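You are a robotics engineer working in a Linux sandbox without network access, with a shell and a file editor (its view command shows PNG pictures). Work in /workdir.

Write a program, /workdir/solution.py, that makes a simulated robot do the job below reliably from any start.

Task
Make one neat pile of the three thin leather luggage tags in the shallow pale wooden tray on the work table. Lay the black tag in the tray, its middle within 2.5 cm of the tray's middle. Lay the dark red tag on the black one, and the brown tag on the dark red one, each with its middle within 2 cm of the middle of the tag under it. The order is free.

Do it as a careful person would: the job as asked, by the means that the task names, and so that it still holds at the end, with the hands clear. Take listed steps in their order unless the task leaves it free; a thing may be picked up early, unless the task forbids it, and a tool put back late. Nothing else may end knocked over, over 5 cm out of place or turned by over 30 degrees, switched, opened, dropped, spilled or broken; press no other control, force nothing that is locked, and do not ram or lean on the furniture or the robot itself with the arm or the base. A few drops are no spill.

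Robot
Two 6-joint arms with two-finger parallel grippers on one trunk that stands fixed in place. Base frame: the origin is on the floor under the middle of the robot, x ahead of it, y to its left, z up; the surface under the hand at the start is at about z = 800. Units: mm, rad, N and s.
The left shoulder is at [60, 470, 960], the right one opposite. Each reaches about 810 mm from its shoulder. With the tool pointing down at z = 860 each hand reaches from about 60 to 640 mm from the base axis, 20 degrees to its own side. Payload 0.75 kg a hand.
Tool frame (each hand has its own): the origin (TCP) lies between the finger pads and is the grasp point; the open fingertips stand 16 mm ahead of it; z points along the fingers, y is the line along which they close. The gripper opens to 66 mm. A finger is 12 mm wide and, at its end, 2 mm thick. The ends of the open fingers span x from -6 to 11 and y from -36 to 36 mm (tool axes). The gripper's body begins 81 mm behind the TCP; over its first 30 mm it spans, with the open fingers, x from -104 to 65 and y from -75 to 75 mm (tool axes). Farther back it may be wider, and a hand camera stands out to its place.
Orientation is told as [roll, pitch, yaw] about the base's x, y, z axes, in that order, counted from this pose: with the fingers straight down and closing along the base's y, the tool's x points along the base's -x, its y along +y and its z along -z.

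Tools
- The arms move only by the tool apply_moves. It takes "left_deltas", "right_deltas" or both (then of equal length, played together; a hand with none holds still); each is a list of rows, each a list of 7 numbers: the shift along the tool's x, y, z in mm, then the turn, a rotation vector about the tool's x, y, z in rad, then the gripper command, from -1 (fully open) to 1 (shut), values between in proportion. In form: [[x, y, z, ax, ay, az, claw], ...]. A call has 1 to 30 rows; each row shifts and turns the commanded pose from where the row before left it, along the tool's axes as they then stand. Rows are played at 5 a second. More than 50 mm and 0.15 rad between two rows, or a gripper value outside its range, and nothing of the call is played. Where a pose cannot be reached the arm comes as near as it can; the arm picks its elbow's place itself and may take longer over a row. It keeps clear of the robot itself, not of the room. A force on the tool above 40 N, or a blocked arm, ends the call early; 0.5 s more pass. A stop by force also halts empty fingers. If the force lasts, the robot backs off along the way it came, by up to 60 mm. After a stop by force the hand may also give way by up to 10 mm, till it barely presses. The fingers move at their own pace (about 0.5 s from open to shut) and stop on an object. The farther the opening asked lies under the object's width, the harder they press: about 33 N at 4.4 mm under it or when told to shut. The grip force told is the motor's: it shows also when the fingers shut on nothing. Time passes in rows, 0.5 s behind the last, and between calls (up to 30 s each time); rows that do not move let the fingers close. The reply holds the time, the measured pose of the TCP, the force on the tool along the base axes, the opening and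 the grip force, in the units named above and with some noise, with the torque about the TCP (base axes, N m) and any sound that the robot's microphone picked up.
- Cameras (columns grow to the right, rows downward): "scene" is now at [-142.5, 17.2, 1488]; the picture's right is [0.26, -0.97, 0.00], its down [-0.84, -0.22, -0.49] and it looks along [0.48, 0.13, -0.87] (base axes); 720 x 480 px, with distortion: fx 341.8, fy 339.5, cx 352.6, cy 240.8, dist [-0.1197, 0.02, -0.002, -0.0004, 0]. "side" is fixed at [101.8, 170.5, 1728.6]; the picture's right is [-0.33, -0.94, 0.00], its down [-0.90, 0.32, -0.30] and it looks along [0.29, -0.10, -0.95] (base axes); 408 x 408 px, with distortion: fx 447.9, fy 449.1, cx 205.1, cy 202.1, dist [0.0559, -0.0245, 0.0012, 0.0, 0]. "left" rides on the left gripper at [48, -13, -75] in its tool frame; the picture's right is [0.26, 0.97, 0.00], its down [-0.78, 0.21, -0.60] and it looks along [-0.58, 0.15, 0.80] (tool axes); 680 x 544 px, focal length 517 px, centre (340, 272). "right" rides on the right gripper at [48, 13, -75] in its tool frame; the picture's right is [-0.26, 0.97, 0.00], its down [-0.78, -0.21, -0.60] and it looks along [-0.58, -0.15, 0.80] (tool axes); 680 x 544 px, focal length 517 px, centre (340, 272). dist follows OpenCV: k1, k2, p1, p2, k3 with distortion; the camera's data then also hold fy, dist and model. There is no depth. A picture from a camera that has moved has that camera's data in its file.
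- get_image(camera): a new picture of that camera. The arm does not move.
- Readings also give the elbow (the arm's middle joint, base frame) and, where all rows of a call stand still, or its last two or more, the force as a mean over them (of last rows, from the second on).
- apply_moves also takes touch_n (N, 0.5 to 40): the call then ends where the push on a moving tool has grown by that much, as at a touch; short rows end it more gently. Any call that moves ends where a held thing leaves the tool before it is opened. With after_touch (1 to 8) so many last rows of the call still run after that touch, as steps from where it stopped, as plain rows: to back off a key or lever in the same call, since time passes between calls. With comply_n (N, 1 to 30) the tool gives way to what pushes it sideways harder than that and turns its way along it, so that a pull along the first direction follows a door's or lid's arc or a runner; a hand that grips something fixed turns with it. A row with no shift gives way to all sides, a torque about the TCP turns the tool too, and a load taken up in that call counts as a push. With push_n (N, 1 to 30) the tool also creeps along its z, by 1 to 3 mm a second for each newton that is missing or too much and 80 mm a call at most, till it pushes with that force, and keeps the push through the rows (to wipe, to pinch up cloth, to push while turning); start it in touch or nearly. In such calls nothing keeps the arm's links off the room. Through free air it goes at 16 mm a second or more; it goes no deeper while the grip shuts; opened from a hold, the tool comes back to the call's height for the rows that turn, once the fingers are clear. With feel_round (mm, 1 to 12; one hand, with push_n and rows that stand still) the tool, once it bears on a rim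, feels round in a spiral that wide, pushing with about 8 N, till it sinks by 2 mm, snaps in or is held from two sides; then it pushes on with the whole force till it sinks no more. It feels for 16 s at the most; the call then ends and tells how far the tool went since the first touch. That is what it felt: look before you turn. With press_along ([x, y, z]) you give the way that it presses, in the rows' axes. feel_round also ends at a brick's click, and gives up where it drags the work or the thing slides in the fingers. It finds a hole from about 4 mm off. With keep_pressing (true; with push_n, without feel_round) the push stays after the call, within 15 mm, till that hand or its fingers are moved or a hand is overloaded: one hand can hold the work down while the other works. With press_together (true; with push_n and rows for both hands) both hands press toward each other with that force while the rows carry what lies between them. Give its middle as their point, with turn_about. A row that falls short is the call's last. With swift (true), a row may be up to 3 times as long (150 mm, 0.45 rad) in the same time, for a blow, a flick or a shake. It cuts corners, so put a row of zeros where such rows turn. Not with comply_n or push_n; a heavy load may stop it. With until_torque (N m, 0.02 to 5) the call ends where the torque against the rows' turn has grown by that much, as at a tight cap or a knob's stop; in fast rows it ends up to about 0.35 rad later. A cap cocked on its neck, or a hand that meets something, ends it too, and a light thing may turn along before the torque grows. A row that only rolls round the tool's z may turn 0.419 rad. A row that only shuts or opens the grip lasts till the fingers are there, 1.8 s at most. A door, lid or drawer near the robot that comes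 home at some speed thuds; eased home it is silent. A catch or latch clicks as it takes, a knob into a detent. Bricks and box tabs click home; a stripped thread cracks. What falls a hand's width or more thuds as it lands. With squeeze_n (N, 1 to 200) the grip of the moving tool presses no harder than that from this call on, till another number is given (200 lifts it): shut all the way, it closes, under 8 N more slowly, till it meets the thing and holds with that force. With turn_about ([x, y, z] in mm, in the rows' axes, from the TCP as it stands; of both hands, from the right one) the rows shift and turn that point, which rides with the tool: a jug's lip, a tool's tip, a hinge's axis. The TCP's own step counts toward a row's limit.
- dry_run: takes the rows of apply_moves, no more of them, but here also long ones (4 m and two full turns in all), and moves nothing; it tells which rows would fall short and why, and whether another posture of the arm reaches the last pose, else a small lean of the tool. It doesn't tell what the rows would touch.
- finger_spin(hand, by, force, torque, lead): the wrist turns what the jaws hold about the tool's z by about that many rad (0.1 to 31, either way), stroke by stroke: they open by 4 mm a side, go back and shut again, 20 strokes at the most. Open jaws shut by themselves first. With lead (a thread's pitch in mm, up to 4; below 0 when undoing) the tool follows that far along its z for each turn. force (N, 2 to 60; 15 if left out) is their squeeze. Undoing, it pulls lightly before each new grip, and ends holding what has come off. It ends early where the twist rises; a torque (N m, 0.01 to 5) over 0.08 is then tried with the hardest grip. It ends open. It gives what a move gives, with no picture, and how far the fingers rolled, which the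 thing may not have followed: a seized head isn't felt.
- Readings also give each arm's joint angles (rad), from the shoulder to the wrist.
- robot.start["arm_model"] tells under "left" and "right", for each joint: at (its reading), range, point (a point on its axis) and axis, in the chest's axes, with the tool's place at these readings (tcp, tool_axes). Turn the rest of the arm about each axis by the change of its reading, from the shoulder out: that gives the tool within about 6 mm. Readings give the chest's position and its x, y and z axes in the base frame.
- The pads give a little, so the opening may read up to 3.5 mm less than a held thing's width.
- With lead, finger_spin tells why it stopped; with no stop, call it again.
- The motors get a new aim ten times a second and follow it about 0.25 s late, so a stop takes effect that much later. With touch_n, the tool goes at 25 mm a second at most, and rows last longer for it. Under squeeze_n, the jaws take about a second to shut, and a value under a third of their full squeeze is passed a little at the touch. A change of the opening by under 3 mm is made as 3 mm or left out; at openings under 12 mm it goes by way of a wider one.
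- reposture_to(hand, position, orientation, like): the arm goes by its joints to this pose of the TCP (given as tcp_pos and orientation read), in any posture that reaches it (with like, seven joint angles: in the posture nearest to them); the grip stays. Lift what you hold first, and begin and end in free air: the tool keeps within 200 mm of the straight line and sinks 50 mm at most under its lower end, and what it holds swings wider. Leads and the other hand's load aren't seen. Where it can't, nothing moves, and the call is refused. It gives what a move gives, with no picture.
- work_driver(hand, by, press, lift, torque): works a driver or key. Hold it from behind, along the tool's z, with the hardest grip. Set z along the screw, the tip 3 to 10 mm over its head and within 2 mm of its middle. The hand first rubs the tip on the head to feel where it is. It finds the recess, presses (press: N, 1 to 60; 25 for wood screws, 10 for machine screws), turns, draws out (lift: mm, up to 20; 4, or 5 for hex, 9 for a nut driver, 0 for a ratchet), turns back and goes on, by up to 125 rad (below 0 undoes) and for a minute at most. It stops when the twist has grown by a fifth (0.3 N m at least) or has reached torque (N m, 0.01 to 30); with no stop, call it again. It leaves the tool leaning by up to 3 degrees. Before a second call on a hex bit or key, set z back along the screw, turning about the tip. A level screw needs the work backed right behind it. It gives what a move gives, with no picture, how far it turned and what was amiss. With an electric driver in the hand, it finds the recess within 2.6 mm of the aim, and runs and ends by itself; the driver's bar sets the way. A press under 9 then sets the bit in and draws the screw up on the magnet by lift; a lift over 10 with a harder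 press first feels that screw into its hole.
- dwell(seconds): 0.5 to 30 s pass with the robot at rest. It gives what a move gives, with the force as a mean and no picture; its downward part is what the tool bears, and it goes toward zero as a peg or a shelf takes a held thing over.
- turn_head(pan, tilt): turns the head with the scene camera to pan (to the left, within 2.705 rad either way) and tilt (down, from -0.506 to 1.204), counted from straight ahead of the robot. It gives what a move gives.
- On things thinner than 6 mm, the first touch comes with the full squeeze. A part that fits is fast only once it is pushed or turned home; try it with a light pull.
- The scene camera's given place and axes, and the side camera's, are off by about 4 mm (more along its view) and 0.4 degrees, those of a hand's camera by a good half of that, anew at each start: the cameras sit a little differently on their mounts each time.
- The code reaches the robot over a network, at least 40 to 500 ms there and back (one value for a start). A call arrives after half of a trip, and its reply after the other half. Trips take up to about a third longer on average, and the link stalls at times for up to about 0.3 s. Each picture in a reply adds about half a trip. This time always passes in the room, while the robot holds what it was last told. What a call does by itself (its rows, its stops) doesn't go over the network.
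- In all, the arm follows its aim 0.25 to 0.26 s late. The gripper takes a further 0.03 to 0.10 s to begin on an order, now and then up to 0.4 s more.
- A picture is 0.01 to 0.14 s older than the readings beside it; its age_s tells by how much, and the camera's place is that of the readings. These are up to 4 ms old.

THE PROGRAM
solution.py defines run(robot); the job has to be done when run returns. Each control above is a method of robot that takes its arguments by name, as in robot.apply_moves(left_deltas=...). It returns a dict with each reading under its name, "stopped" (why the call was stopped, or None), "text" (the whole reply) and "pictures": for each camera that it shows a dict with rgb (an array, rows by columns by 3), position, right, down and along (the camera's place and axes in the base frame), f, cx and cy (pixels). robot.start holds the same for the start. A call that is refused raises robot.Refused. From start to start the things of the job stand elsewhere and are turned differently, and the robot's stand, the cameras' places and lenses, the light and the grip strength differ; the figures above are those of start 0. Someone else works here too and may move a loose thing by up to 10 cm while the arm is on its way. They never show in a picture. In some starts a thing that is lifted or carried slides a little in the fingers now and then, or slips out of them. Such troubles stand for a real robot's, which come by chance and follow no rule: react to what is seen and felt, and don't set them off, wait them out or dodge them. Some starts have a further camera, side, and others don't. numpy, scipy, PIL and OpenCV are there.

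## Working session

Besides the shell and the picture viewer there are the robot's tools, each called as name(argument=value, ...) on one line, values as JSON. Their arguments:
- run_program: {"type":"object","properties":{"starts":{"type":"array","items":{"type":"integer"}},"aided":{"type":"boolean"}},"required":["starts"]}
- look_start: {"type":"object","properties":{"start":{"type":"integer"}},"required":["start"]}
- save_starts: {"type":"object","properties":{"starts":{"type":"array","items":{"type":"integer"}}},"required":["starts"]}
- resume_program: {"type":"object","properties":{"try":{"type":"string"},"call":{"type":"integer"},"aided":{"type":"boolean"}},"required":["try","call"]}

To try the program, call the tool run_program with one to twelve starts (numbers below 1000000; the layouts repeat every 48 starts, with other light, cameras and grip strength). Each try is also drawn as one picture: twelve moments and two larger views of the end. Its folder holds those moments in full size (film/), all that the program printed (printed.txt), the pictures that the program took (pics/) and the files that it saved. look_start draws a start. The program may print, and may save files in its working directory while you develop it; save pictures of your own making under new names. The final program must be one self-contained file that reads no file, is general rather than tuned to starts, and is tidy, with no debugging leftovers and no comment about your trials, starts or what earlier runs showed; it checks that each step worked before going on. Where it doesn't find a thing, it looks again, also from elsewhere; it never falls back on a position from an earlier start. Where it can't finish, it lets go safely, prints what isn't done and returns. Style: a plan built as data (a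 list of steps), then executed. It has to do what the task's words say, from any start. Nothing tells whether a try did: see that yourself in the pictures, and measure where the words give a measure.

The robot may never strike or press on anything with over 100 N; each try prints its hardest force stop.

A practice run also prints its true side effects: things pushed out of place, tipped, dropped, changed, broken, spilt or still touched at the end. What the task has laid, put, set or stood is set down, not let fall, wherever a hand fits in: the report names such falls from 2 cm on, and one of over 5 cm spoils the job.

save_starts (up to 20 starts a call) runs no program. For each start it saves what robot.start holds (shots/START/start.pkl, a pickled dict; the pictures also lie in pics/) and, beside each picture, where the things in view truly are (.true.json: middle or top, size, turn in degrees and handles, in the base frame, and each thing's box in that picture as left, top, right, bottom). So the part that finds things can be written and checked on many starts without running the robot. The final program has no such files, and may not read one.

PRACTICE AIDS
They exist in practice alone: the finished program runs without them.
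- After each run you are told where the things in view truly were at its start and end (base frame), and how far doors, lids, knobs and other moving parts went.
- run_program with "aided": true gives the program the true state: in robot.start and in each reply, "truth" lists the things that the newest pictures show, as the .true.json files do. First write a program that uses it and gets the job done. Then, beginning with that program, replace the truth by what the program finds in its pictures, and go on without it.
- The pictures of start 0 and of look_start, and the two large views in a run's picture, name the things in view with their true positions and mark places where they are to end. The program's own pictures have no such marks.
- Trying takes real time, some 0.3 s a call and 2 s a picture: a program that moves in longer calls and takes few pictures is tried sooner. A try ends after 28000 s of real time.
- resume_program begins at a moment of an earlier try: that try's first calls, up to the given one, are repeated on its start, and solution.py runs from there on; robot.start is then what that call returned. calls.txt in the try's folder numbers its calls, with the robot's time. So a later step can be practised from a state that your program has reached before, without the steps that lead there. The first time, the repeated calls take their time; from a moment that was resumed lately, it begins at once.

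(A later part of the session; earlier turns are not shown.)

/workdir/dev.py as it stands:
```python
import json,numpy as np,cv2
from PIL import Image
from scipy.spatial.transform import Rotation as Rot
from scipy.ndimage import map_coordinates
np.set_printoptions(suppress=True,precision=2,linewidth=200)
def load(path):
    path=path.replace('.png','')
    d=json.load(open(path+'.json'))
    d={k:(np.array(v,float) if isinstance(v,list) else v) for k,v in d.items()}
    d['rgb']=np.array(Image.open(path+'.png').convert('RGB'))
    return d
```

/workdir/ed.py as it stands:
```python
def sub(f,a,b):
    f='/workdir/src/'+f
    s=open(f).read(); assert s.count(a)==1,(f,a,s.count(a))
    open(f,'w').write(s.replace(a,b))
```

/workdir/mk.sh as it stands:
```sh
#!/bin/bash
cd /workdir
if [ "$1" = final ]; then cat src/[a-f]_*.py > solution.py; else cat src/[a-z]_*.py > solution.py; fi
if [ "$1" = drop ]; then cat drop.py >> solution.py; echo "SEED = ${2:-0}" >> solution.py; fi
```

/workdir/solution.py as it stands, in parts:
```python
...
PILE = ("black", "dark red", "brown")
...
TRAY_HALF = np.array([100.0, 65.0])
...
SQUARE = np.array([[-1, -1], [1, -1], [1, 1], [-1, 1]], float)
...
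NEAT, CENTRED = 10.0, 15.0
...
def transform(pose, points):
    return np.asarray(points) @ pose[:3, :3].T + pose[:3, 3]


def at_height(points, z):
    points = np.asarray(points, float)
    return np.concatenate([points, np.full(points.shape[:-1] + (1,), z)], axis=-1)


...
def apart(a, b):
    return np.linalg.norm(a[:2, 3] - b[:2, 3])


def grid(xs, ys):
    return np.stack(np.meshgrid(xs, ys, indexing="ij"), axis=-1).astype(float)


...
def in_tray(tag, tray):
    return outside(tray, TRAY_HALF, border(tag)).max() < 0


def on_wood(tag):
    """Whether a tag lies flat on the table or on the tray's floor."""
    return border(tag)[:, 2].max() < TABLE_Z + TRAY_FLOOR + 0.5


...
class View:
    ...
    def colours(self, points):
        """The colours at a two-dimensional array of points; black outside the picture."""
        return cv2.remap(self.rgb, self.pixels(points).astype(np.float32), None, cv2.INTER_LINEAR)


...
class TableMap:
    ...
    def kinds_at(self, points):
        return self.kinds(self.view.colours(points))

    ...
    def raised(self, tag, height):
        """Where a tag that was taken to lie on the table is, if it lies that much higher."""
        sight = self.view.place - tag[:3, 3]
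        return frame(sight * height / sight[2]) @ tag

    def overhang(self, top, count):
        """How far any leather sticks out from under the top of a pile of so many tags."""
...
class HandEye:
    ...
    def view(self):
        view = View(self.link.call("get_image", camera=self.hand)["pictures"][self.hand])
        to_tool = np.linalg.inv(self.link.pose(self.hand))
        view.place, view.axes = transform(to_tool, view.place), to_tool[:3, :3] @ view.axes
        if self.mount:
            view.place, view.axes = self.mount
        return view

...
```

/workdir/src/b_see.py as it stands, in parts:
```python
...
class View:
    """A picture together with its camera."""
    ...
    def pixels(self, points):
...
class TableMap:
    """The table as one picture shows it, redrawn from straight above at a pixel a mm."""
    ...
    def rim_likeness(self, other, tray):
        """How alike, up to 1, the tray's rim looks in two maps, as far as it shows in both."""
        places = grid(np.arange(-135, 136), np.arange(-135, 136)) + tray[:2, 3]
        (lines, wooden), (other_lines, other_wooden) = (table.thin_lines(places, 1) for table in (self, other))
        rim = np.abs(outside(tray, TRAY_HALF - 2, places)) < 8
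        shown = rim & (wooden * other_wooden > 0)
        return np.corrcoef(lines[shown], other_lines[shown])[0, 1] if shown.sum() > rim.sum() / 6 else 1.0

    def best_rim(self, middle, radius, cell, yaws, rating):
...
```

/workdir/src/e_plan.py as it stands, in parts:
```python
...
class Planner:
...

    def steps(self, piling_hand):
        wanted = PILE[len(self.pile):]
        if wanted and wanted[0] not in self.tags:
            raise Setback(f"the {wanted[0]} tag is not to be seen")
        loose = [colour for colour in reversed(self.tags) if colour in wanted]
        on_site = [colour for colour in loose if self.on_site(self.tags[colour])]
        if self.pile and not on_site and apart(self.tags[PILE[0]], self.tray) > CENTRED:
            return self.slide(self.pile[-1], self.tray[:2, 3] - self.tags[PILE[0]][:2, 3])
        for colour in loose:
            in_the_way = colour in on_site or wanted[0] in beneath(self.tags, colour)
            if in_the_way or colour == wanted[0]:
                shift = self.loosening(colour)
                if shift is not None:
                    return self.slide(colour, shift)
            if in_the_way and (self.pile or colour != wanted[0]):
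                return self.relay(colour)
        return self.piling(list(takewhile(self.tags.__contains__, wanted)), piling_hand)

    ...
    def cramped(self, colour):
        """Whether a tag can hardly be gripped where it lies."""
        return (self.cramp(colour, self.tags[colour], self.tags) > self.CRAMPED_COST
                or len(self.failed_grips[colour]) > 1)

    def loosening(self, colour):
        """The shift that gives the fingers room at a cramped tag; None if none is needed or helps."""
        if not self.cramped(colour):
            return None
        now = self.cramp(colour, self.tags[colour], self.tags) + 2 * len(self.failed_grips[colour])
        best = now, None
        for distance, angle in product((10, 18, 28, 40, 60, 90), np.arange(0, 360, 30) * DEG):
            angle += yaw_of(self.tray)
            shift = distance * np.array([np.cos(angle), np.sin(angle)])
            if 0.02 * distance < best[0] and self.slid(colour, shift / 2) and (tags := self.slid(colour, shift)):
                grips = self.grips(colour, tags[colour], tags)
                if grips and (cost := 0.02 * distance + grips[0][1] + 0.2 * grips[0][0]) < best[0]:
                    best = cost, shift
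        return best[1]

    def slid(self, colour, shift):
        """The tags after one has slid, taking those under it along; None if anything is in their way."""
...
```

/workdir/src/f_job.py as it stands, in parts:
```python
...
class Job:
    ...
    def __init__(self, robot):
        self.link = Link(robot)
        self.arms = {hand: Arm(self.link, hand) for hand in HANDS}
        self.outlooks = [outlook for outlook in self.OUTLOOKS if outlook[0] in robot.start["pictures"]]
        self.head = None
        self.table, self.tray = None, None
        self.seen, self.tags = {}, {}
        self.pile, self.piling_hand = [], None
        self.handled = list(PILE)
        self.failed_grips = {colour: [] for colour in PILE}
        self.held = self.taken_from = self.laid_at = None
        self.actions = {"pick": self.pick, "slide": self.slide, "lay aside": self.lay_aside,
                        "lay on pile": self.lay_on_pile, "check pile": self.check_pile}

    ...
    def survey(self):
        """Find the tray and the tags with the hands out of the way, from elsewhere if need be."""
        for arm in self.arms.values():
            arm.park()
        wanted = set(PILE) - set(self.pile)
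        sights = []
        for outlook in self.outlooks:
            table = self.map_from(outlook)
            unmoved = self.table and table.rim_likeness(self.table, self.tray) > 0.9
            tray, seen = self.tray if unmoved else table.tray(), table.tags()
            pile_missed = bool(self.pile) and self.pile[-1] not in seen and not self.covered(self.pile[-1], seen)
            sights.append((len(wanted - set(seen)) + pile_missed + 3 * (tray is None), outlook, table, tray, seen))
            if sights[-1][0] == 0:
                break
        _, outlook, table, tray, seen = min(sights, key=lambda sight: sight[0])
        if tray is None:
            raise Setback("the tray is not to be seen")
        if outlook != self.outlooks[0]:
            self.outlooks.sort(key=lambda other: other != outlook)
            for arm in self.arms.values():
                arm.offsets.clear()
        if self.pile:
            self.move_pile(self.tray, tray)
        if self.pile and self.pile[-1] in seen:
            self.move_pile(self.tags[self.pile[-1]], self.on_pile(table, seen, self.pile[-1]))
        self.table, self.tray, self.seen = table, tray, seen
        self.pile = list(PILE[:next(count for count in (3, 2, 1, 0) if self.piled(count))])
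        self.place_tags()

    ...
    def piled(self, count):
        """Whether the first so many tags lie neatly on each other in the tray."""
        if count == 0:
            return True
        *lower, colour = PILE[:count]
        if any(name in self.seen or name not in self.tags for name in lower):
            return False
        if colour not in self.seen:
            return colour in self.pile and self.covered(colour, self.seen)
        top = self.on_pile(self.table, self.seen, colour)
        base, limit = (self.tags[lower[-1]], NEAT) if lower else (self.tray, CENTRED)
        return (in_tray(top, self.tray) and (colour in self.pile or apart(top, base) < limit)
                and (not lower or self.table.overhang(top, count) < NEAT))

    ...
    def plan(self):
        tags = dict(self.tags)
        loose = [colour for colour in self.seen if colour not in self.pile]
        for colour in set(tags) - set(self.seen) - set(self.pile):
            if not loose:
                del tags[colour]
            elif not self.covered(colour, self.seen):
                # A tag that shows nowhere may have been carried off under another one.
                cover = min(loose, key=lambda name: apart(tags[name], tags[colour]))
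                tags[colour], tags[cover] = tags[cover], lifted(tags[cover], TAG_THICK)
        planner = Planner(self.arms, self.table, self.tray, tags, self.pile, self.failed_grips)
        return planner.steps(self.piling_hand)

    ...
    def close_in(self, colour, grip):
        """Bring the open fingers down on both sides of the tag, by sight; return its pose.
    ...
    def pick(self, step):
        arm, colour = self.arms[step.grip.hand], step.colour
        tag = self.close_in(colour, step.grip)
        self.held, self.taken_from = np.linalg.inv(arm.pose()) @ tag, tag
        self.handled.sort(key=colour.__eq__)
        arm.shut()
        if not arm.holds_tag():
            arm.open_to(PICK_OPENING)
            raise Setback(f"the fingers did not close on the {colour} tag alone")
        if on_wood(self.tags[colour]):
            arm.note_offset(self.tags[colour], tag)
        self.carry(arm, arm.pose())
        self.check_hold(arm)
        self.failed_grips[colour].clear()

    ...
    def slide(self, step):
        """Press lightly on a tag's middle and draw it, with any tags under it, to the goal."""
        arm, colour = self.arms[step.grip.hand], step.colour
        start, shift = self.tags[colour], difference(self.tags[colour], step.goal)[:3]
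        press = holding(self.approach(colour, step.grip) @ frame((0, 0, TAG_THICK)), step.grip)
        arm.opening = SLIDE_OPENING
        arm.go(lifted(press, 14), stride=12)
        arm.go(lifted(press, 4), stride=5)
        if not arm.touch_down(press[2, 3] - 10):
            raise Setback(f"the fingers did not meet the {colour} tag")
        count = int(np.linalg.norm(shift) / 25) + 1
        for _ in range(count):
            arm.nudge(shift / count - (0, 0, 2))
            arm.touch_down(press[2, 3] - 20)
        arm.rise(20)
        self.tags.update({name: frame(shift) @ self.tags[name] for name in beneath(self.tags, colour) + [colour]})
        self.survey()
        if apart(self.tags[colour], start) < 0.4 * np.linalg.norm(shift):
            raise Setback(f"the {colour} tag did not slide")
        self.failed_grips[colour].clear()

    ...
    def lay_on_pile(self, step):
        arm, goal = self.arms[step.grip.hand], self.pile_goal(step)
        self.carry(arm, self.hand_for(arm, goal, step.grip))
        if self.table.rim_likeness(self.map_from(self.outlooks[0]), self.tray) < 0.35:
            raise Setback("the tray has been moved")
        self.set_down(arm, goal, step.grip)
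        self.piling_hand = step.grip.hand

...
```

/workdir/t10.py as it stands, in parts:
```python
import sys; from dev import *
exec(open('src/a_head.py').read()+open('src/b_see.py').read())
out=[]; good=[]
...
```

```bash
cd /workdir && cat > lg2 <<'E'
#!/usr/bin/env python3
# compact log: lg2 RUN [from [to]]
import sys,re,glob
L=open(glob.glob(f'/workdir/runs/{sys.argv[1]}/log.txt')[0]).read().splitlines()
a=int(sys.argv[2]) if len(sys.argv)>2 else 0; b=int(sys.argv[3]) if len(sys.argv)>3 else 1e9
pend=None
for l in L:
    m=re.match(r'\[(\d+)\]\s*(.*)',l)
    if not m or not a<=int(m[1])<=b: continue
    t=re.sub(r'\s+',' ',m[2]); t=re.sub(r'(\d)\.\d*',r'\1',t) if t.startswith(('survey','STEP')) else t
    t=t.replace('ypr','').replace(' -0',' 0').replace(' 0 0]',']').replace(' 0 0 ]',']').replace('[ ','[').replace(' ]',']')
    if t.startswith('truth'): pend=f'[{m[1]}] {t}'; continue
    if t.startswith(('survey','STEP','SETBACK','shut','overhang','touched')) and not t.startswith('STEP check'):
        if pend: print('     ',pend); pend=None
        print(f'[{m[1]}]',t[:170])
E
chmod +x lg2; ./lg2 011_start62 55 371
```

```text
[57] touched True [394.8 -271.9 799.4] lowest 796.3
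      [59] truth tag[397, -266, 803] 180 t0
[59] shut gap 43.0 [395.1 -270.9 799.6]
      [64] truth tag[533, -114, 806] 78 t0 tag[464, -195, 809] 126 t10
[64] SETBACK PRACTICE DROP of dark red, 104 mm short
[67] survey tray [535 -108 800] [165] bla[532 -104 804] [168] | bro[361 148 800] [-91] | dar[463 -183 807] [-151 6 -7] 1
[67] STEP pick dark red right end3 lean20 short9 
[80] touched False [457.9 -195.8 804.6] lowest 805.5
      [82] truth tag[463, -194, 809] 126 t10
[82] shut gap 43.0 [457.7 -194.5 804.5]
      [83] truth tag[462, -194, 831] 127 t10
[84] STEP lay on pile dark red right end3 lean20 short9 [532 -104 804] [168]
      [96] truth tag[530, -115, 811] 78 t0
[96] touched True [526.7 -114.7 809.2] lowest 789.0
      [97] truth tag[534, -112, 806] 78 t0 tag[530, -114, 811] 78 t0
[103] overhang 0.1 [530.4 -103.4 809.] [166.5 0. 0.]
[103] survey tray [535 -108 800] [165] bla?[532 -104 804] [168] | dar[530 -103 809] [166] | bro[361 148 800] [-91] 2
[103] STEP pick brown right end3 lean42 short9 
      [106] truth tag[437, 184, 803] -177 t0
[111] SETBACK the hand camera does not see the brown tag where it was
[114] overhang 0.0 [530.3 -103.8 809.] [168. 0. 0.]
[114] survey tray [535 -108 800] [165] bla?[532 -104 804] [169] | dar[530 -103 809] [168] | bro[439 195 800] [-90] 2
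[114] STEP pick brown left end0 lean20 short9 
[127] touched True [441.6 190.4 806.9] lowest 804.9
      [129] truth tag[437, 184, 803] -176 t0
[129] shut gap 43.0 [441. 190.4 807.2]
      [131] truth tag[437, 184, 833] -176 t0
[132] STEP lay aside brown left end0 lean20 short9 [394 64 800] [-90]
      [142] truth tag[392, 52, 803] -176 t1
[143] touched True [394.2 57.4 808.5] lowest 787.0
      [144] truth tag[392, 52, 803] -176 t0
[150] overhang 0.1 [530.4 -103.5 809.] [166.5 0. 0.]
[150] survey tray [535 -108 800] [165] bla?[532 -104 804] [168] | dar[530 -103 809] [166] | bro[392 63 800] [-87] 2
[150] STEP pick brown right end3 lean26 short9 
[162] touched True [392.4 45.2 797.2] lowest 793.9
      [164] truth tag[393, 53, 803] -176 t0
[164] shut gap 43.0 [392.5 45.3 797.]
      [170] truth tag[455, -16, 810] 135 t22
[170] SETBACK PRACTICE DROP of brown, 108 mm short
      [171] truth tag[454, -16, 810] 135 t21
[173] overhang 0.0 [530.3 -103.8 809.] [168. 0. 0.]
[173] survey tray [535 -108 800] [165] bla?[532 -104 804] [169] | dar[530 -103 809] [168] | bro[454 -6 807] [-132 0 20] 2
[173] STEP slide brown left end2 lean20 short0 [467 6 807] [-132 0 20]
      [184] truth tray[539, -118, 806] -14 t0
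[184] touched True [462.4 -11.4 821.1] lowest 808.1
      [189] truth tag[534, -114, 811] 76 t0 tag[462, -12, 810] 134 t21
[189] touched True [471.1 -5.2 820.9] lowest 798.1
      [190] truth tag[538, -112, 806] 76 t0 tag[462, -11, 810] 134 t21
[193] overhang 0.1 [534.1 -103.8 809.] [166.5 0. 0.]
[193] survey tray [539 -108 800] [165] bla?[536 -104 804] [168] | dar[534 -103 809] [166] | bro[463 -1 807] [-133 0 20] 2
[194] overhang 0.1 [534.1 -103.4 809.] [165. 0. 0.]
[194] survey tray [539 -108 800] [165] bla?[536 -104 804] [166] | dar[534 -103 809] [165] | bro[462 -1 807] [-133 0 20] 2
[194] STEP slide brown left end2 lean20 short0 [472 1 807] [-133 0 20]
      [204] truth tag[535, -114, 811] 76 t0
[205] touched True [471.2 -8.3 821.7] lowest 808.3
      [210] truth tag[468, -13, 810] 133 t21
[210] touched True [476.4 -8.5 821.6] lowest 798.3
      [211] truth tag[468, -12, 810] 133 t21
[214] overhang 0.1 [537. -105.7 809.] [165. 0. 0.]
[214] survey tray [542 -110 800] [164] bla?[539 -106 804] [166] | dar[537 -105 809] [165] | bro[468 -1 807] [-135 0 20] 2
[215] overhang 0.1 [537. -105.7 809.] [165. 0. 0.]
[215] survey tray [542 -110 800] [164] bla?[539 -106 804] [166] | dar[537 -105 809] [165] | bro[468 -1 807] [-135 0 20] 2
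[215] STEP slide brown left end2 lean20 short0 [478 0 807] [-135 0 20]
      [227] truth tag[541, -116, 806] 76 t0 tray[546, -121, 806] -16 t0
[227] touched True [476.1 -9. 821.5] lowest 808.2
      [232] truth tag[474, -14, 810] 133 t20
[232] touched True [481.8 -9.1 821.5] lowest 798.2
      [233] truth tag[540, -119, 811] 75 t0 tag[473, -13, 810] 132 t21
[236] overhang 0.1 [540.2 -108.8 809.] [166.5 0. 0.]
[236] survey tray [545 -113 800] [163] bla?[542 -109 804] [168] | dar[540 -108 809] [166] | bro[475 -3 808] [-133 -9 4] 2
[237] overhang 0.0 [540.2 -108.4 809.] [165. 0. 0.]
[237] survey tray [545 -113 800] [163] bla?[542 -109 804] [166] | dar[540 -108 809] [165] | bro[473 -2 807] [-136 0 19] 2
[237] STEP slide brown left end2 lean20 short0 [480 4 807] [-136 0 19]
      [248] truth tag[544, -118, 806] 75 t0
[249] touched True [479.6 -11.6 822.] lowest 809.7
      [254] truth tag[541, -120, 811] 75 t0
[254] touched True [481.4 -10.7 821.8] lowest 799.7
      [255] truth tag[475, -13, 810] 131 t20
[258] overhang 0.0 [541.3 -109.5 809.] [165. 0. 0.]
[258] survey tray [546 -114 800] [163] bla?[543 -110 804] [166] | dar[541 -109 809] [165] | bro[475 -2 807] [-136 0 19] 2
[258] SETBACK the brown tag did not slide
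[259] overhang 0.0 [541.3 -109.5 809.] [165. 0. 0.]
[259] survey tray [546 -114 800] [163] bla?[543 -110 804] [166] | dar[541 -109 809] [165] | bro[475 -2 807] [-138 0 19] 2
[259] STEP slide brown left end2 lean20 short0 [482 4 807] [-138 0 19]
      [270] truth tag[542, -121, 811] 75 t0
[271] touched True [483.4 -11.4 822.1] lowest 808.9
      [276] truth tray[551, -125, 806] -17 t0 tag[477, -14, 810] 131 t20
[276] touched True [485.2 -10.5 821.8] lowest 798.9
      [277] truth tag[477, -13, 810] 131 t20
[280] overhang 0.0 [542.6 -111.2 809.] [165. 0. 0.]
[280] survey tray [547 -116 800] [163] bla?[545 -112 804] [166] | dar[542 -111 809] [165] | bro[477 -3 807] [-136 0 19] 2
[280] SETBACK the brown tag did not slide
[281] overhang 0.0 [542.6 -111.2 809.] [165. 0. 0.]
[281] survey tray [547 -116 800] [163] bla?[545 -112 804] [166] | dar[542 -111 809] [165] | bro[477 -3 807] [-136 0 19] 2
[281] STEP slide brown left end2 lean20 short0 [484 3 807] [-136 0 19]
      [292] truth tray[551, -126, 806] -17 t0 tag[478, -15, 810] 130 t20
[292] touched True [484.6 -11.9 822.] lowest 809.1
      [297] truth tag[479, -15, 810] 130 t20
[297] touched True [486.1 -11.6 822.] lowest 799.1
      [298] truth tag[479, -14, 810] 130 t20
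[301] overhang 0.0 [544. -112.1 809.] [163.5 0. 0.]
[301] survey tray [549 -117 800] [163] bla?[546 -113 804] [165] | dar[544 -112 809] [163] | bro[480 -4 807] [-138 0 19] 2
[301] SETBACK the brown tag did not slide
[302] overhang 0.1 [543.9 -112.5 809.] [165. 0. 0.]
[302] survey tray [549 -117 800] [163] bla?[546 -113 804] [166] | dar[543 -112 809] [165] | bro[481 -4 807] [-137 -7 7] 2
[302] STEP pick brown right end3 lean26 short9 
[317] touched True [477.8 -19.6 810.9] lowest 809.7
[342] touched True [479.4 -19.2 810.7] lowest 810.0
      [344] truth tag[480, -17, 811] 129 t20
[344] shut gap 43.0 [479.2 -19.6 810.7]
      [345] truth tag[479, -18, 828] 130 t20
[346] STEP lay on pile brown right end3 lean26 short9 [543 -112 809] [165]
      [364] truth tag[548, -121, 806] 75 t1 tag[545, -122, 811] 75 t1 tag[546, -120, 816] 76 t1
[364] touched True [544. -119.6 818.9] lowest 796.7
      [365] truth tag[548, -121, 806] 75 t0 tag[545, -123, 811] 75 t0 tag[546, -120, 816] 76 t0
[370] overhang 2.9 [545.6 -110.9 814.] [168. 0. 0.]
[370] survey tray [549 -117 800] [163] bla?[546 -113 804] [166] | dar?[543 -112 809] [165] | bro[545 -110 814] [168] 3
[371] overhang 2.9 [545.7 -110.9 814.] [168. 0. 0.]
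[371] survey tray [549 -117 800] [163] bla?[546 -113 804] [166] | dar?[544 -112 809] [165] | bro[545 -110 814] [168] 3
```

```bash
cd /workdir && ./lg2 011_start58 25 70 | cut -c1-150; echo; ./lg2 011_start51 90 266 | grep -v "overhang\|touched"| cut -c1-150
```

```text
      [28] truth tag[402, -34, 810] 175 t19
[28] SETBACK PRACTICE DROP of black, 98 mm short
      [29] truth tag[402, -35, 810] 175 t19
[31] survey tray [482 41 800] [91] dar[465 -265 800] [-90] | bro[267 144 800] [-90] | bla[407 -33 808] [-94 2 18] 0
[31] STEP pick black left end0 lean20 short9 
      [36] truth tag[331, -93, 803] -177 t0
[41] SETBACK the hand camera does not see the black tag where it was
[44] survey tray [482 41 800] [91] dar[465 -265 800] [-90] | bro[267 144 800] [-90] | bla[335 -92 800] [-88] 0
[44] STEP pick black right end3 lean32 short9 
[57] touched True [333.7 -96.6 802.6] lowest 800.7
      [59] truth tag[332, -93, 803] -177 t0
[59] shut gap 43.2 [333.9 -96.7 802.9]
      [60] truth tag[330, -93, 830] -177 t0
[61] STEP lay on pile black right end3 lean32 short9 [482 41 804] [-108]

      [95] truth tag[433, 70, 806] 179 t0 tag[397, 8, 814] 180 t0
[95] SETBACK PRACTICE DROP of dark red, 72 mm short
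[98] survey tray [448 64 800] [90] bla[439 65 804] [-90] | bro[323 324 800] [-91] | dar[404 3 812] [-90] 1
[98] STEP pick dark red right end3 lean20 short9 
      [111] truth tag[400, 9, 815] 180 t0
[111] shut gap 43.0 [400.8 3.3 817.2]
      [114] truth tag[401, 9, 828] 180 t0
[114] STEP lay aside dark red right end3 lean20 short9 [394 -128 800] [-90]
      [124] truth tag[381, -125, 803] 179 t0
[132] survey tray [448 64 800] [90] bla[439 65 804] [-90] | bro[324 324 800] [-90] | dar[388 -131 800] [-91] 1
[133] survey tray [448 64 800] [90] bla[439 65 804] [-90] | bro[323 324 800] [-91] | dar[388 -131 800] [-91] 1
[133] STEP pick dark red left end0 lean37 short9 
      [147] truth tag[382, -125, 803] 179 t0
[147] shut gap 43.0 [385.2 -117.2 801.1]
      [150] truth tag[381, -125, 833] 179 t0
[150] STEP lay on pile dark red left end0 lean37 short9 [439 65 804] [-90]
      [165] truth tag[434, 69, 812] -179 t1
      [167] truth tag[428, 70, 806] 179 t0 tag[430, 70, 811] -180 t0
[172] survey tray [448 64 800] [90] bla?[439 65 804] [-90] | dar[435 65 809] [-90] | bro[324 324 800] [-90] 2
[172] STEP pick brown left end0 lean20 short9 
      [186] truth tag[320, 329, 803] 180 t0
[186] shut gap 43.0 [320.4 335.1 801.8]
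      [192] truth tag[429, 70, 811] -180 t0 tag[413, 117, 815] 177 t12
[192] SETBACK PRACTICE DROP of brown, 44 mm short
[195] survey tray [448 64 800] [90] bla?[439 65 804] [-90] | dar?[435 65 809] [-90] | bro[422 113 812] [-82 -11 -1] 2
[195] STEP pick brown left end0 lean20 short9 
      [205] truth tag[430, 69, 811] 180 t0 tag[415, 116, 815] 177 t12
[205] shut gap 43.0 [417.5 124.3 814.8]
      [206] truth tag[429, 69, 811] -180 t0 tag[415, 117, 829] 177 t12
[207] STEP lay aside brown left end0 lean20 short9 [418 256 800] [-82]
      [219] truth tag[412, 258, 803] -172 t0
      [221] truth tag[413, 258, 803] -172 t0
[226] survey tray [448 64 800] [90] bla?[439 65 804] [-90] | dar[435 64 809] [-90] | bro[417 254 800] [-84] 2
[227] survey tray [448 64 800] [90] bla?[439 65 804] [-90] | dar[435 64 809] [-90] | bro[418 254 800] [-82] 2
[227] STEP pick brown left end0 lean20 short9 
      [242] truth tag[414, 258, 803] -172 t0
[242] shut gap 43.0 [413.7 266.2 801.7]
      [244] truth tag[412, 260, 830] -173 t1
[244] STEP lay on pile brown left end0 lean20 short9 [435 64 809] [-90]
      [258] truth tag[429, 69, 811] -180 t0 tag[434, 72, 816] -179 t0
      [259] truth tag[425, 70, 806] 179 t0 tag[425, 69, 811] -180 t0 tag[431, 72, 816] -179 t0
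[265] survey tray [448 64 800] [90] bla?[439 65 804] [-90] | dar?[435 64 809] [-90] | bro[437 67 814] [-90] 3
[266] survey tray [448 64 800] [90] bla?[439 65 804] [-90] | dar?[435 64 809] [-90] | bro[437 67 814] [-90] 3
```

```bash
cd /workdir && python - <<'E'
from ed import sub
sub('b_see.py','''        """How alike, up to 1, the tray's rim looks in two maps, as far as it shows in both."""''','''        """How alike, up to 1, the tray's rim looks in two maps, give or take a few mm."""''')
sub('b_see.py','''        shown = rim & (wooden * other_wooden > 0)
        return np.corrcoef(lines[shown], other_lines[shown])[0, 1] if shown.sum() > rim.sum() / 6 else 1.0
''','''        shown = (rim * wooden * other_wooden)[6:-6, 6:-6]
        if shown.sum() < rim.sum() / 6:
            return 1.0
        return np.nanmax(cv2.matchTemplate(other_lines, lines[6:-6, 6:-6], cv2.TM_CCORR_NORMED, mask=shown))
''')
f='f_job.py'
sub(f,'''            unmoved = self.table and table.rim_likeness(self.table, self.tray) > 0.9
            tray, seen = self.tray if unmoved else table.tray(), table.tags()
''','''            tray, seen = table.tray(), table.tags()
            if tray is None and self.table and self.table.rim_likeness(table, self.tray) > 0.7:
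                tray = self.tray
''')
sub(f,'self.tray) < 0.35','self.tray) < 0.5')
sub(f,'''        base, limit = (self.tags[lower[-1]], NEAT) if lower else (self.tray, CENTRED)
        return (in_tray(top, self.tray) and (colour in self.pile or apart(top, base) < limit)
''','''        base = self.tags[lower[-1]] if lower else self.tray
        return (in_tray(top, self.tray) and (colour in self.pile or apart(top, base) < NEAT)
''')
sub(f,'''        self.failed_grips = {colour: [] for colour in PILE}
''','''        self.failed_grips = {colour: [] for colour in PILE}
        self.slides = 0
''')
sub(f,'return planner.steps(self.piling_hand)','return planner.steps(self.piling_hand, may_slide=self.slides < 2)')
sub(f,'''        tag = self.close_in(colour, step.grip)
''','''        self.slides = 0
        tag = self.close_in(colour, step.grip)
''')
sub(f,'''        start, shift = self.tags[colour], difference''','''        self.slides += 1
        start, shift = self.tags[colour], difference''')
f='e_plan.py'
sub(f,'def steps(self, piling_hand):','def steps(self, piling_hand, may_slide):')
sub(f,'''            if in_the_way or colour == wanted[0]:
                shift = self.loosening(colour)
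                if shift is not None:
                    return self.slide(colour, shift)
''','''            if (in_the_way or colour == wanted[0]) and self.cramped(colour):
                if may_slide or not self.grips(colour, self.tags[colour], self.tags):
                    if (shift := self.loosening(colour)) is not None:
                        return self.slide(colour, shift)
''')
sub(f,'''None if none is needed or helps."""
        if not self.cramped(colour):
            return None
''','''None if none helps."""
''')
sub(f,'''            if 0.02 * distance < best[0] and self.slid(colour, shift / 2) and (tags := self.slid(colour, shift)):
                grips = self.grips(colour, tags[colour], tags)
                if grips and (cost := 0.02 * distance + grips[0][1] + 0.2 * grips[0][0]) < best[0]:
                    best = cost, shift
        return best[1]
''','''            if 0.02 * distance < best[0] and all(self.slid(colour, shift * part) for part in (0.25, 0.5, 1)):
                tags = self.slid(colour, shift)
                for price, cramp, _ in self.grips(colour, tags[colour], tags)[:1]:
                    cost = 0.02 * distance + cramp + 0.2 * price + 1.5 * (not on_wood(tags[colour]))
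                    best = min(best, (cost, shift), key=itemgetter(0))
        return best[1]
''')
E
./mk.sh drop 1; cat > t18.py <<'E'
import glob
from dev import load
from solution import *
for r in ('008_start7','010_start17','010_start14','011_start62'):
    ps=sorted(glob.glob(f'runs/{r}/pics/*scene.png'))[1:]
    m0=TableMap(View(load(ps[0]))); tray=m0.tray()
    d=load(ps[0]); v=View(d); poly=v.pixels(transform(tray,at_height(SQUARE*(TRAY_HALF+15),6))).astype(np.int32)
    mask=cv2.fillPoly(np.zeros(d['rgb'].shape[:2],np.uint8),[poly],1); d['rgb']=cv2.inpaint(d['rgb'],mask,3,cv2.INPAINT_TELEA)
    print(r,round(m0.rim_likeness(TableMap(View(d)),tray),2),' '.join(f"{m0.rim_likeness(TableMap(View(load(p))),tray):.2f}" for p in ps[1:]))
E
python t18.py
```

```text
008_start7 0.05 0.99 0.97 0.94 0.92 0.94 0.91 0.94 0.94
010_start17 0.05 0.93 1.00 0.98 0.93 0.90 0.91 0.89 0.90 0.90 0.89 0.89
010_start14 0.05 0.95 0.98 0.96 0.98 0.95 0.96 0.98 0.96 0.97 0.98 0.96 0.97 0.98 0.96 0.98 0.98
011_start62 0.06 0.98 1.00 0.99 0.97 0.99 0.99 0.99 0.99 0.89 0.88 0.78 0.78 0.34 0.34 0.28 0.28 0.27 0.27 0.25 0.25 0.37 0.21 0.21
```

run_program(starts=[50,59,61,63], aided=true)

```text
start 50: the program ran to its end; ended at 233 s after 200 calls; force stops 0; side effects: none; picture: runs/012_start50/film.png
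truly, at the start (base frame, mm): leather luggage tag middle [364.0, 85.0, 802.0], turned 180.0 degrees; leather tag tray middle [608.0, 20.0, 806.0], turned 90.0 degrees; leather luggage tag middle [484.0, -14.0, 802.0], turned 180.0 degrees; leather luggage tag middle [510.0, 212.0, 802.0], turned 180.0 degrees; rechargeable battery middle [700.0, 270.0, 817.0], turned -92.0 degrees; work table right drawer middle [522.0, -125.0, 694.0], slid to 0.0 (shut 0.0, open 323.0); rechargeable battery middle [700.0, 350.0, 817.0], turned -96.0 degrees
truly, at the end (base frame, mm): leather luggage tag middle [605.0, 15.0, 806.0], turned -141.0 degrees; leather tag tray middle [608.0, 20.0, 806.0], turned 90.0 degrees; leather luggage tag middle [604.0, 17.0, 811.0], turned -141.0 degrees; leather luggage tag middle [603.0, 17.0, 816.0], turned -142.0 degrees; work table middle drawer middle [522.0, 450.0, 694.0], slid to 0.0 (shut 0.0, open 323.0); rechargeable battery middle [700.0, 443.0, 817.0], turned -88.0 degrees; rechargeable battery middle [700.0, 350.0, 817.0], turned -96.0 degrees; wool ball middle [728.0, -350.0, 839.0], turned -150.0 degrees; rechargeable battery middle [700.0, 270.0, 817.0], turned -92.0 degrees; thimble middle [710.0, 515.0, 815.0], turned -90.0 degrees; spare battery dish middle [730.0, 443.0, 808.0], turned -90.0 degrees; work table right drawer middle [522.0, -125.0, 694.0], slid to 0.0 (shut 0.0, open 323.0); battery tray middle [730.0, 310.0, 808.0], turned -90.0 degrees; flower brooch middle [710.0, 575.0, 809.0], turned -90.0 degrees
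truly, parts that move: work table right drawer slides from 0 (shut) to 323 (open) mm: 0 at the start, 0 to 0 on the way, 0 at the end; work table middle drawer slides from 0 (shut) to 323 (open) mm: 0 at the start, 0 to 0 on the way, 0 at the end; battery tester test button slides from 0 (shut) to 3 (open) mm: -0 at the start, -0 to -0 on the way, -0 at the end; battery tester bay contact spring slides from 0 (shut) to 3 (open) mm: -0 at the start, -0 to -0 on the way, -0 at the end; eyelet press lever turns from 0 (shut) to 55 (open) degrees: -0 at the start, -0 to -0 on the way, -0 at the end
Setback: PRACTICE DROP of black, 60 mm short.
Setback: PRACTICE DROP of dark red, 27 mm short.
The three tags are piled in the tray.

start 59: the program ran to its end; ended at 382 s after 289 calls; force stops 0; side effects: none; picture: runs/012_start59/film.png
truly, at the start (base frame, mm): leather luggage tag middle [417.0, 67.0, 802.0], turned 180.0 degrees; leather tag tray middle [604.0, -11.0, 806.0], turned -96.0 degrees; leather luggage tag middle [395.0, -82.0, 802.0], turned 180.0 degrees; leather luggage tag middle [500.0, 210.0, 802.0], turned 180.0 degrees; work table right drawer middle [522.0, -125.0, 694.0], slid to 0.0 (shut 0.0, open 323.0); rechargeable battery middle [700.0, 270.0, 817.0], turned -92.0 degrees; wool ball middle [710.0, -350.0, 839.0], turned -150.0 degrees; rechargeable battery middle [700.0, 350.0, 817.0], turned -96.0 degrees; battery tester test button middle [745.0, 88.0, 830.0], slid to -0.0 (shut 0.0, open 3.0); work table middle drawer middle [522.0, 450.0, 694.0], slid to 0.0 (shut 0.0, open 323.0); battery tray middle [730.0, 310.0, 808.0], turned -90.0 degrees; battery tester middle [760.0, 120.0, 822.0], turned -84.0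 degrees
truly, at the end (base frame, mm): leather luggage tag middle [601.0, -9.0, 806.0], turned 142.0 degrees; leather tag tray middle [606.0, -13.0, 806.0], turned -96.0 degrees; leather luggage tag middle [602.0, -7.0, 811.0], turned 142.0 degrees; leather luggage tag middle [604.0, -5.0, 816.0], turned 142.0 degrees; work table middle drawer middle [522.0, 450.0, 694.0], slid to 0.0 (shut 0.0, open 323.0); wool ball middle [710.0, -350.0, 839.0], turned -150.0 degrees; rechargeable battery middle [700.0, 350.0, 817.0], turned -96.0 degrees; rechargeable battery middle [700.0, 443.0, 817.0], turned -88.0 degrees; rechargeable battery middle [700.0, 270.0, 817.0], turned -92.0 degrees; thimble middle [710.0, 515.0, 815.0], turned -90.0 degrees; spare battery dish middle [730.0, 443.0, 808.0], turned -90.0 degrees; battery tray middle [730.0, 310.0, 808.0], turned -90.0 degrees; work table right drawer middle [522.0, -125.0, 694.0], slid to 0.0 (shut 0.0, open 323.0)
truly, parts that move: work table right drawer slides from 0 (shut) to 323 (open) mm: 0 at the start, 0 to 0 on the way, 0 at the end; battery tester test button slides from 0 (shut) to 3 (open) mm: -0 at the start, -0 to -0 on the way, -0 at the end; work table middle drawer slides from 0 (shut) to 323 (open) mm: 0 at the start, 0 to 0 on the way, 0 at the end; battery tester bay contact spring slides from 0 (shut) to 3 (open) mm: -0 at the start, -0 to -0 on the way, -0 at the end; eyelet press lever turns from 0 (shut) to 55 (open) degrees: -0 at the start, -0 to -0 on the way, -0 at the end; camping lantern switch slides from 0 (shut) to 24 (open) mm: 0 at the start, 0 to 0 on the way, 0 at the end
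Setback: PRACTICE DROP of brown, 59 mm short.
Setback: the brown tag did not slide.
Setback: the brown tag did not slide.
The three tags are piled in the tray.

start 61: the program ran to its end; ended at 795 s after 603 calls; force stops 0; side effects: none; picture: runs/012_start61/film.png
truly, at the start (base frame, mm): leather luggage tag middle [427.0, 84.0, 802.0], turned 180.0 degrees; leather tag tray middle [615.0, -28.0, 806.0], turned 6.0 degrees; leather luggage tag middle [467.0, -150.0, 802.0], turned 180.0 degrees; leather luggage tag middle [569.0, 179.0, 802.0], turned 180.0 degrees; work table right drawer middle [522.0, -75.0, 694.0], slid to 0.0 (shut 0.0, open 323.0)
truly, at the end (base frame, mm): leather luggage tag middle [622.0, -25.0, 806.0], turned 148.0 degrees; leather tag tray middle [611.0, -28.0, 806.0], turned 6.0 degrees; leather luggage tag middle [622.0, -28.0, 811.0], turned 146.0 degrees; leather luggage tag middle [625.0, -26.0, 816.0], turned 142.0 degrees; work table middle drawer middle [522.0, 500.0, 694.0], slid to 0.0 (shut 0.0, open 323.0); rechargeable battery middle [700.0, 400.0, 817.0], turned -96.0 degrees; rechargeable battery middle [700.0, 320.0, 817.0], turned -92.0 degrees; rechargeable battery middle [700.0, 493.0, 817.0], turned -88.0 degrees; wool ball middle [719.0, -300.0, 839.0], turned -150.0 degrees; battery tray middle [730.0, 360.0, 808.0], turned -90.0 degrees; thimble middle [710.0, 565.0, 815.0], turned -90.0 degrees; spare battery dish middle [730.0, 493.0, 808.0], turned -90.0 degrees
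truly, parts that move: work table right drawer slides from 0 (shut) to 323 (open) mm: 0 at the start, 0 to 0 on the way, 0 at the end; work table middle drawer slides from 0 (shut) to 323 (open) mm: 0 at the start, 0 to 0 on the way, 0 at the end; battery tester test button slides from 0 (shut) to 3 (open) mm: -0 at the start, -0 to -0 on the way, -0 at the end; battery tester bay contact spring slides from 0 (shut) to 3 (open) mm: -0 at the start, -0 to -0 on the way, -0 at the end; eyelet press lever turns from 0 (shut) to 55 (open) degrees: -0 at the start, -0 to -0 on the way, -0 at the end; wool winder crank turns from 0 (shut) to 360 (open) degrees: 0 at the start, 0 to 0 on the way, 0 at the end; wool winder spindle turns from 0 (shut) to 360 (open) degrees: 0 at the start, 0 to 0 on the way, 0 at the end; camping lantern switch slides from 0 (shut) to 24 (open) mm: 0 at the start, 0 to 0 on the way, 0 at the end
Setback: PRACTICE DROP of black, 18 mm short.
Setback: PRACTICE DROP of dark red, 85 mm short.
Setback: PRACTICE DROP of brown, 46 mm short.
Setback: the brown tag does not lie as it should.
Setback: the brown tag does not lie as it should.
Setback: the brown tag does not lie as it should.
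The three tags are piled in the tray.

start 63: the program ran to its end; ended at 397 s after 269 calls; force stops 0; side effects: none; picture: runs/012_start63/film.png
truly, at the start (base frame, mm): leather luggage tag middle [301.0, 77.0, 802.0], turned 180.0 degrees; leather tag tray middle [616.0, -63.0, 806.0], turned -164.0 degrees; leather luggage tag middle [312.0, -37.0, 802.0], turned 180.0 degrees; leather luggage tag middle [497.0, 186.0, 802.0], turned 180.0 degrees; work table right drawer middle [472.0, -75.0, 694.0], slid to 0.0 (shut 0.0, open 323.0); wool ball middle [630.0, -366.0, 839.0], turned -150.0 degrees; battery tester test button middle [695.0, 138.0, 830.0], slid to -0.0 (shut 0.0, open 3.0); rechargeable battery middle [650.0, 320.0, 817.0], turned -92.0 degrees; battery tester middle [710.0, 170.0, 822.0], turned -84.0 degrees
truly, at the end (base frame, mm): leather luggage tag middle [613.0, -58.0, 806.0], turned 116.0 degrees; leather tag tray middle [616.0, -63.0, 806.0], turned -164.0 degrees; leather luggage tag middle [614.0, -61.0, 811.0], turned 117.0 degrees; leather luggage tag middle [615.0, -60.0, 816.0], turned 117.0 degrees; wool ball middle [630.0, -366.0, 839.0], turned -150.0 degrees; work table middle drawer middle [472.0, 500.0, 694.0], slid to 0.0 (shut 0.0, open 323.0); rechargeable battery middle [650.0, 400.0, 817.0], turned -96.0 degrees; rechargeable battery middle [650.0, 320.0, 817.0], turned -92.0 degrees; rechargeable battery middle [650.0, 493.0, 817.0], turned -88.0 degrees; battery tray middle [680.0, 360.0, 808.0], turned -90.0 degrees; spare battery dish middle [680.0, 493.0, 808.0], turned -90.0 degrees; thimble middle [660.0, 565.0, 815.0], turned -90.0 degrees; rechargeable battery middle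 [710.0, 493.0, 817.0], turned -84.0 degrees; jewellery tray middle [660.0, 630.0, 806.0], turned -90.0 degrees
truly, parts that move: work table right drawer slides from 0 (shut) to 323 (open) mm: 0 at the start, 0 to 0 on the way, 0 at the end; battery tester test button slides from 0 (shut) to 3 (open) mm: -0 at the start, -0 to -0 on the way, -0 at the end; work table middle drawer slides from 0 (shut) to 323 (open) mm: 0 at the start, 0 to 0 on the way, 0 at the end; battery tester bay contact spring slides from 0 (shut) to 3 (open) mm: -0 at the start, -0 to -0 on the way, -0 at the end; eyelet press lever turns from 0 (shut) to 55 (open) degrees: -0 at the start, -0 to -0 on the way, -0 at the end; wool winder spindle turns from 0 (shut) to 360 (open) degrees: 0 at the start, 0 to 0 on the way, 0 at the end
Setback: PRACTICE DROP of black, 10 mm short.
Setback: PRACTICE DROP of dark red, 103 mm short.
Setback: PRACTICE DROP of brown, 13 mm short.
The three tags are piled in the tray.
```

```bash
cd /workdir && n=$(grep "DROP of brown" runs/012_start61/log.txt | grep -o "^\[[0-9]*" | tr -d '['); ./lg2 012_start61 $n 700 | grep -v "touched\|shut" | sed 's/survey tray [^b]*//' | awk '{k=$0; sub(/^ *\[[0-9]+\]/,"",k); if(k!=p && k!=pp) print; pp=p; p=k}' | cut -c1-135
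```

```text
      [225] truth tag[625, -24, 806] 148 t0 tag[625, -27, 811] 148 t0 tag[584, -4, 813] 151 t8
[225] SETBACK PRACTICE DROP of brown, 46 mm short
[229] overhang 0.1 [623.5 -23.8 809.] [-124.5 0. 0.]
[229] bla?[622 -23 804] [-123] | dar[623 -23 809] [-124] | bro[583 -1 808] [-123 4 -3] 2
[229] STEP slide brown right end3 lean42 short0 [565 -3 808] [-123 4 -3]
      [240] truth tag[624, -24, 806] 148 t0 tag[625, -27, 811] 148 t0
      [245] truth tag[620, -25, 806] 148 t0
      [246] truth tag[576, -8, 811] 150 t6
[249] overhang 0.0 [619.2 -24.6 809.] [-124.5 0. 0.]
[249] bla?[618 -23 804] [-123] | dar[619 -24 809] [-124] | bro[573 -6 808] [-121 6 0] 2
[250] overhang 0.0 [619.5 -24.8 809.] [-123. 0. 0.]
[250] bla?[618 -24 804] [-121] | dar[619 -24 809] [-123] | bro[573 -5 808] [-123 6 0] 2
[250] STEP slide brown right end3 lean37 short0 [562 -31 808] [-123 6 0]
      [261] truth tray[611, -28, 806] 6 t0 tag[622, -27, 811] 148 t0
      [265] truth tag[570, -15, 810] 150 t6
      [272] truth tray[611, -29, 806] 6 t0 tag[564, -25, 806] 150 t0
      [273] truth tag[563, -25, 806] 150 t0
[276] overhang 0.0 [619.9 -24.6 809.] [-123. 0. 0.]
[276] bla?[619 -23 804] [-121] | dar[619 -24 809] [-123] | bro[562 -22 804] [-120] 2
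[277] STEP pick brown right end3 lean26 short27 
      [287] truth tray[611, -28, 806] 6 t0
      [291] truth tag[564, -25, 807] 150 t0
      [293] truth tag[566, -24, 835] 150 t0
[294] STEP lay aside brown right end3 lean26 short27 [418 -32 800] [-120]
      [307] truth tag[422, -33, 803] 149 t1
      [309] truth tag[423, -33, 803] 149 t0
[315] overhang 0.0 [620. -24.6 809.] [-123. 0. 0.]
[315] bla?[619 -23 804] [-121] | dar[620 -24 809] [-123] | bro[421 -30 800] [-121] 2
[316] overhang 0.0 [620. -24.4 809.] [-123. 0. 0.]
[316] STEP pick brown right end3 lean20 short9 
      [331] truth tag[423, -32, 834] 149 t0
[332] STEP lay aside brown right end3 lean20 short9 [418 -32 800] [-91]
      [343] truth tag[420, -33, 803] 179 t0
[352] overhang 0.0 [619.9 -24.4 809.] [-123. 0. 0.]
[352] bla?[619 -23 804] [-121] | dar[619 -24 809] [-123] | bro[419 -31 800] [-91] 2
[352] STEP pick brown right end3 lean42 short27 
      [366] truth tag[421, -33, 803] -180 t0
      [369] truth tag[423, -32, 834] 180 t0
[369] STEP lay on pile brown right end3 lean42 short27 [620 -24 809] [-123]
      [381] truth tag[621, -25, 806] 148 t0 tag[625, -28, 816] 148 t1
      [384] truth tag[622, -29, 816] 148 t0
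[388] overhang 10.2 [621.4 -25.8 814.] [-121.5 0. 0.]
[388] bla?[618 -24 804] [-121] | dar?[619 -25 809] [-123] | bro[621 -25 814] [-121] 2
[388] SETBACK the brown tag does not lie as it should
[389] overhang 10.2 [621.2 -25.7 814.] [-121.5 0. 0.]
[389] bla?[619 -23 804] [-121] | dar?[619 -24 809] [-123] | bro[621 -25 814] [-121] 2
[389] STEP pick brown right end3 lean46 short18 
      [398] truth tag[622, -27, 817] 148 t0
      [401] truth tag[622, -26, 828] 148 t1
[401] STEP lay aside brown right end3 lean46 short18 [610 -176 800] [-121]
      [412] truth tag[611, -175, 803] 149 t0
[419] overhang 0.0 [617.7 -24.2 809.] [-124.5 0. 0.]
[419] bla?[616 -23 804] [-123] | dar[617 -24 809] [-124] | bro[609 -171 800] [-123] 2
[420] STEP pick brown right end3 lean46 short9 
      [434] truth tag[614, -176, 803] 149 t0
      [436] truth tag[615, -174, 836] 149 t1
[437] STEP lay on pile brown right end3 lean46 short9 [617 -24 809] [-124]
      [452] truth tag[620, -27, 811] 147 t0 tag[621, -23, 816] 145 t0
      [453] truth tag[622, -25, 806] 148 t0 tag[620, -27, 811] 146 t0
[459] overhang 13.7 [620.3 -20.3 814.] [-124.5 0. 0.]
[459] bla?[616 -23 804] [-123] | dar?[617 -24 809] [-124] | bro[620 -20 814] [-124] 2
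[459] SETBACK the brown tag does not lie as it should
[460] overhang 13.7 [620.3 -20.3 814.] [-124.5 0. 0.]
[460] bla?[616 -24 804] [-123] | dar?[617 -25 809] [-124] | bro[620 -20 814] [-124] 2
[460] STEP pick brown right end3 lean46 short9 
      [470] truth tag[621, -22, 817] 145 t0
      [473] truth tag[620, -22, 828] 145 t0
[473] STEP lay aside brown right end3 lean46 short9 [610 -176 800] [-124]
      [485] truth tag[613, -176, 803] 147 t0
[493] overhang 0.0 [618.3 -24.4 809.] [-124.5 0. 0.]
[493] bla?[617 -23 804] [-123] | dar[618 -24 809] [-124] | bro[611 -173 800] [-124] 2
[494] overhang 0.0 [618.2 -24.4 809.] [-124.5 0. 0.]
[494] STEP pick brown right end3 lean46 short9 
      [508] truth tag[616, -177, 803] 148 t0
      [510] truth tag[619, -178, 837] 147 t1
[511] STEP lay on pile brown right end3 lean46 short9 [618 -24 809] [-124]
      [524] truth tag[620, -27, 811] 146 t0 tag[615, -28, 816] 145 t0
      [526] truth tag[621, -28, 811] 146 t0 tag[614, -28, 816] 144 t0
[531] overhang 12.3 [613.7 -25.5 814.] [-124.5 0. 0.]
[531] bla?[617 -23 804] [-123] | dar?[618 -24 809] [-124] | bro[613 -25 814] [-124] 2
[531] SETBACK the brown tag does not lie as it should
[532] overhang 13.8 [613.7 -25.6 814.] [-124.5 0. 0.]
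[532] bla?[616 -23 804] [-123] | dar?[617 -24 809] [-124] | bro[613 -25 814] [-124] 2
[532] STEP pick brown right end3 lean46 short9 
      [545] truth tag[615, -27, 830] 144 t1
[546] STEP lay aside brown right end3 lean46 short9 [610 -176 800] [-124]
      [556] truth tag[611, -178, 803] 147 t0
      [559] truth tag[611, -178, 803] 146 t0
[564] overhang 0.0 [618.9 -25.4 809.] [-126. 0. 0.]
[564] bla?[618 -24 804] [-124] | dar[618 -25 809] [-126] | bro[609 -174 800] [-124] 2
[565] overhang 0.0 [619. -25.4 809.] [-126. 0. 0.]
[565] bla?[618 -24 804] [-124] | dar[619 -25 809] [-126] | bro[609 -174 800] [-124] 2
[565] STEP pick brown right end3 lean46 short9 
      [581] truth tag[611, -178, 832] 146 t1
[582] STEP lay on pile brown right end3 lean46 short9 [619 -25 809] [-126]
      [594] truth tag[622, -28, 811] 146 t0 tag[625, -26, 816] 142 t0
[602] overhang 8.4 [623.6 -23.1 814.] [-127.5 0. 0.]
[602] bla?[618 -25 804] [-124] | dar?[619 -26 809] [-126] | bro[623 -23 814] [-127] 3
[603] overhang 8.4 [623.5 -23.1 814.] [-127.5 0. 0.]
```

```bash
cd /workdir && cat > t19.py <<'E'
import glob,sys
from dev import load
from solution import *
ps=sorted(glob.glob(f'runs/{sys.argv[1]}/pics/*scene.png'))[1:]
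ims=[]
for p in ps[-int(sys.argv[2]):]:
    m=TableMap(View(load(p))); s=m.tags()
    if list(s)!=['brown']: continue
    top=m.raised(s['brown'],14); o=m.overhang(top,3)
    P=transform(top,at_height(grid(np.arange(-75,76,.5),np.arange(-54,55,.5)),5))
    k=m.kinds_at(P); a=m.view.colours(P); b=(np.dstack([k['dark red'],k['brown'],k['black']])*255).astype(np.uint8)
    print(p,round(o,1)); ims.append(np.vstack([a,b]))
    if len(ims)==1:
        t=(a*m.balance)@[[1,0,0],[-1,-1,1],[0,1,0]]; print(t[150,::8].round().astype(int).tolist())
cv2.imwrite('pics/v.png',np.hstack(ims[::2])[...,::-1])
E
python t19.py 012_start61 20
```

```text
runs/012_start61/pics/425_scene.png 10.2
[[39, -42, 168], [48, -40, 155], [50, -39, 146], [46, -34, 136], [38, -25, 85], [36, -13, 41], [41, -9, 41], [42, -13, 47], [46, -16, 95], [35, -12, 155], [18, -6, 192], [18, -2, 192], [18, -1, 192], [18, 0, 192], [18, 0, 192], [19, 0, 191], [20, -2, 190], [18, -8, 192], [33, -21, 158], [36, -34, 166], [26, -40, 184], [21, -42, 189], [18, -40, 192], [19, -37, 191], [18, -36, 191], [19, -37, 190], [19, -39, 191], [24, -41, 186]]
runs/012_start61/pics/426_scene.png 10.2
runs/012_start61/pics/497_scene.png 13.7
runs/012_start61/pics/498_scene.png 13.7
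runs/012_start61/pics/570_scene.png 12.3
runs/012_start61/pics/571_scene.png 13.8
runs/012_start61/pics/642_scene.png 8.4
runs/012_start61/pics/643_scene.png 8.4
```

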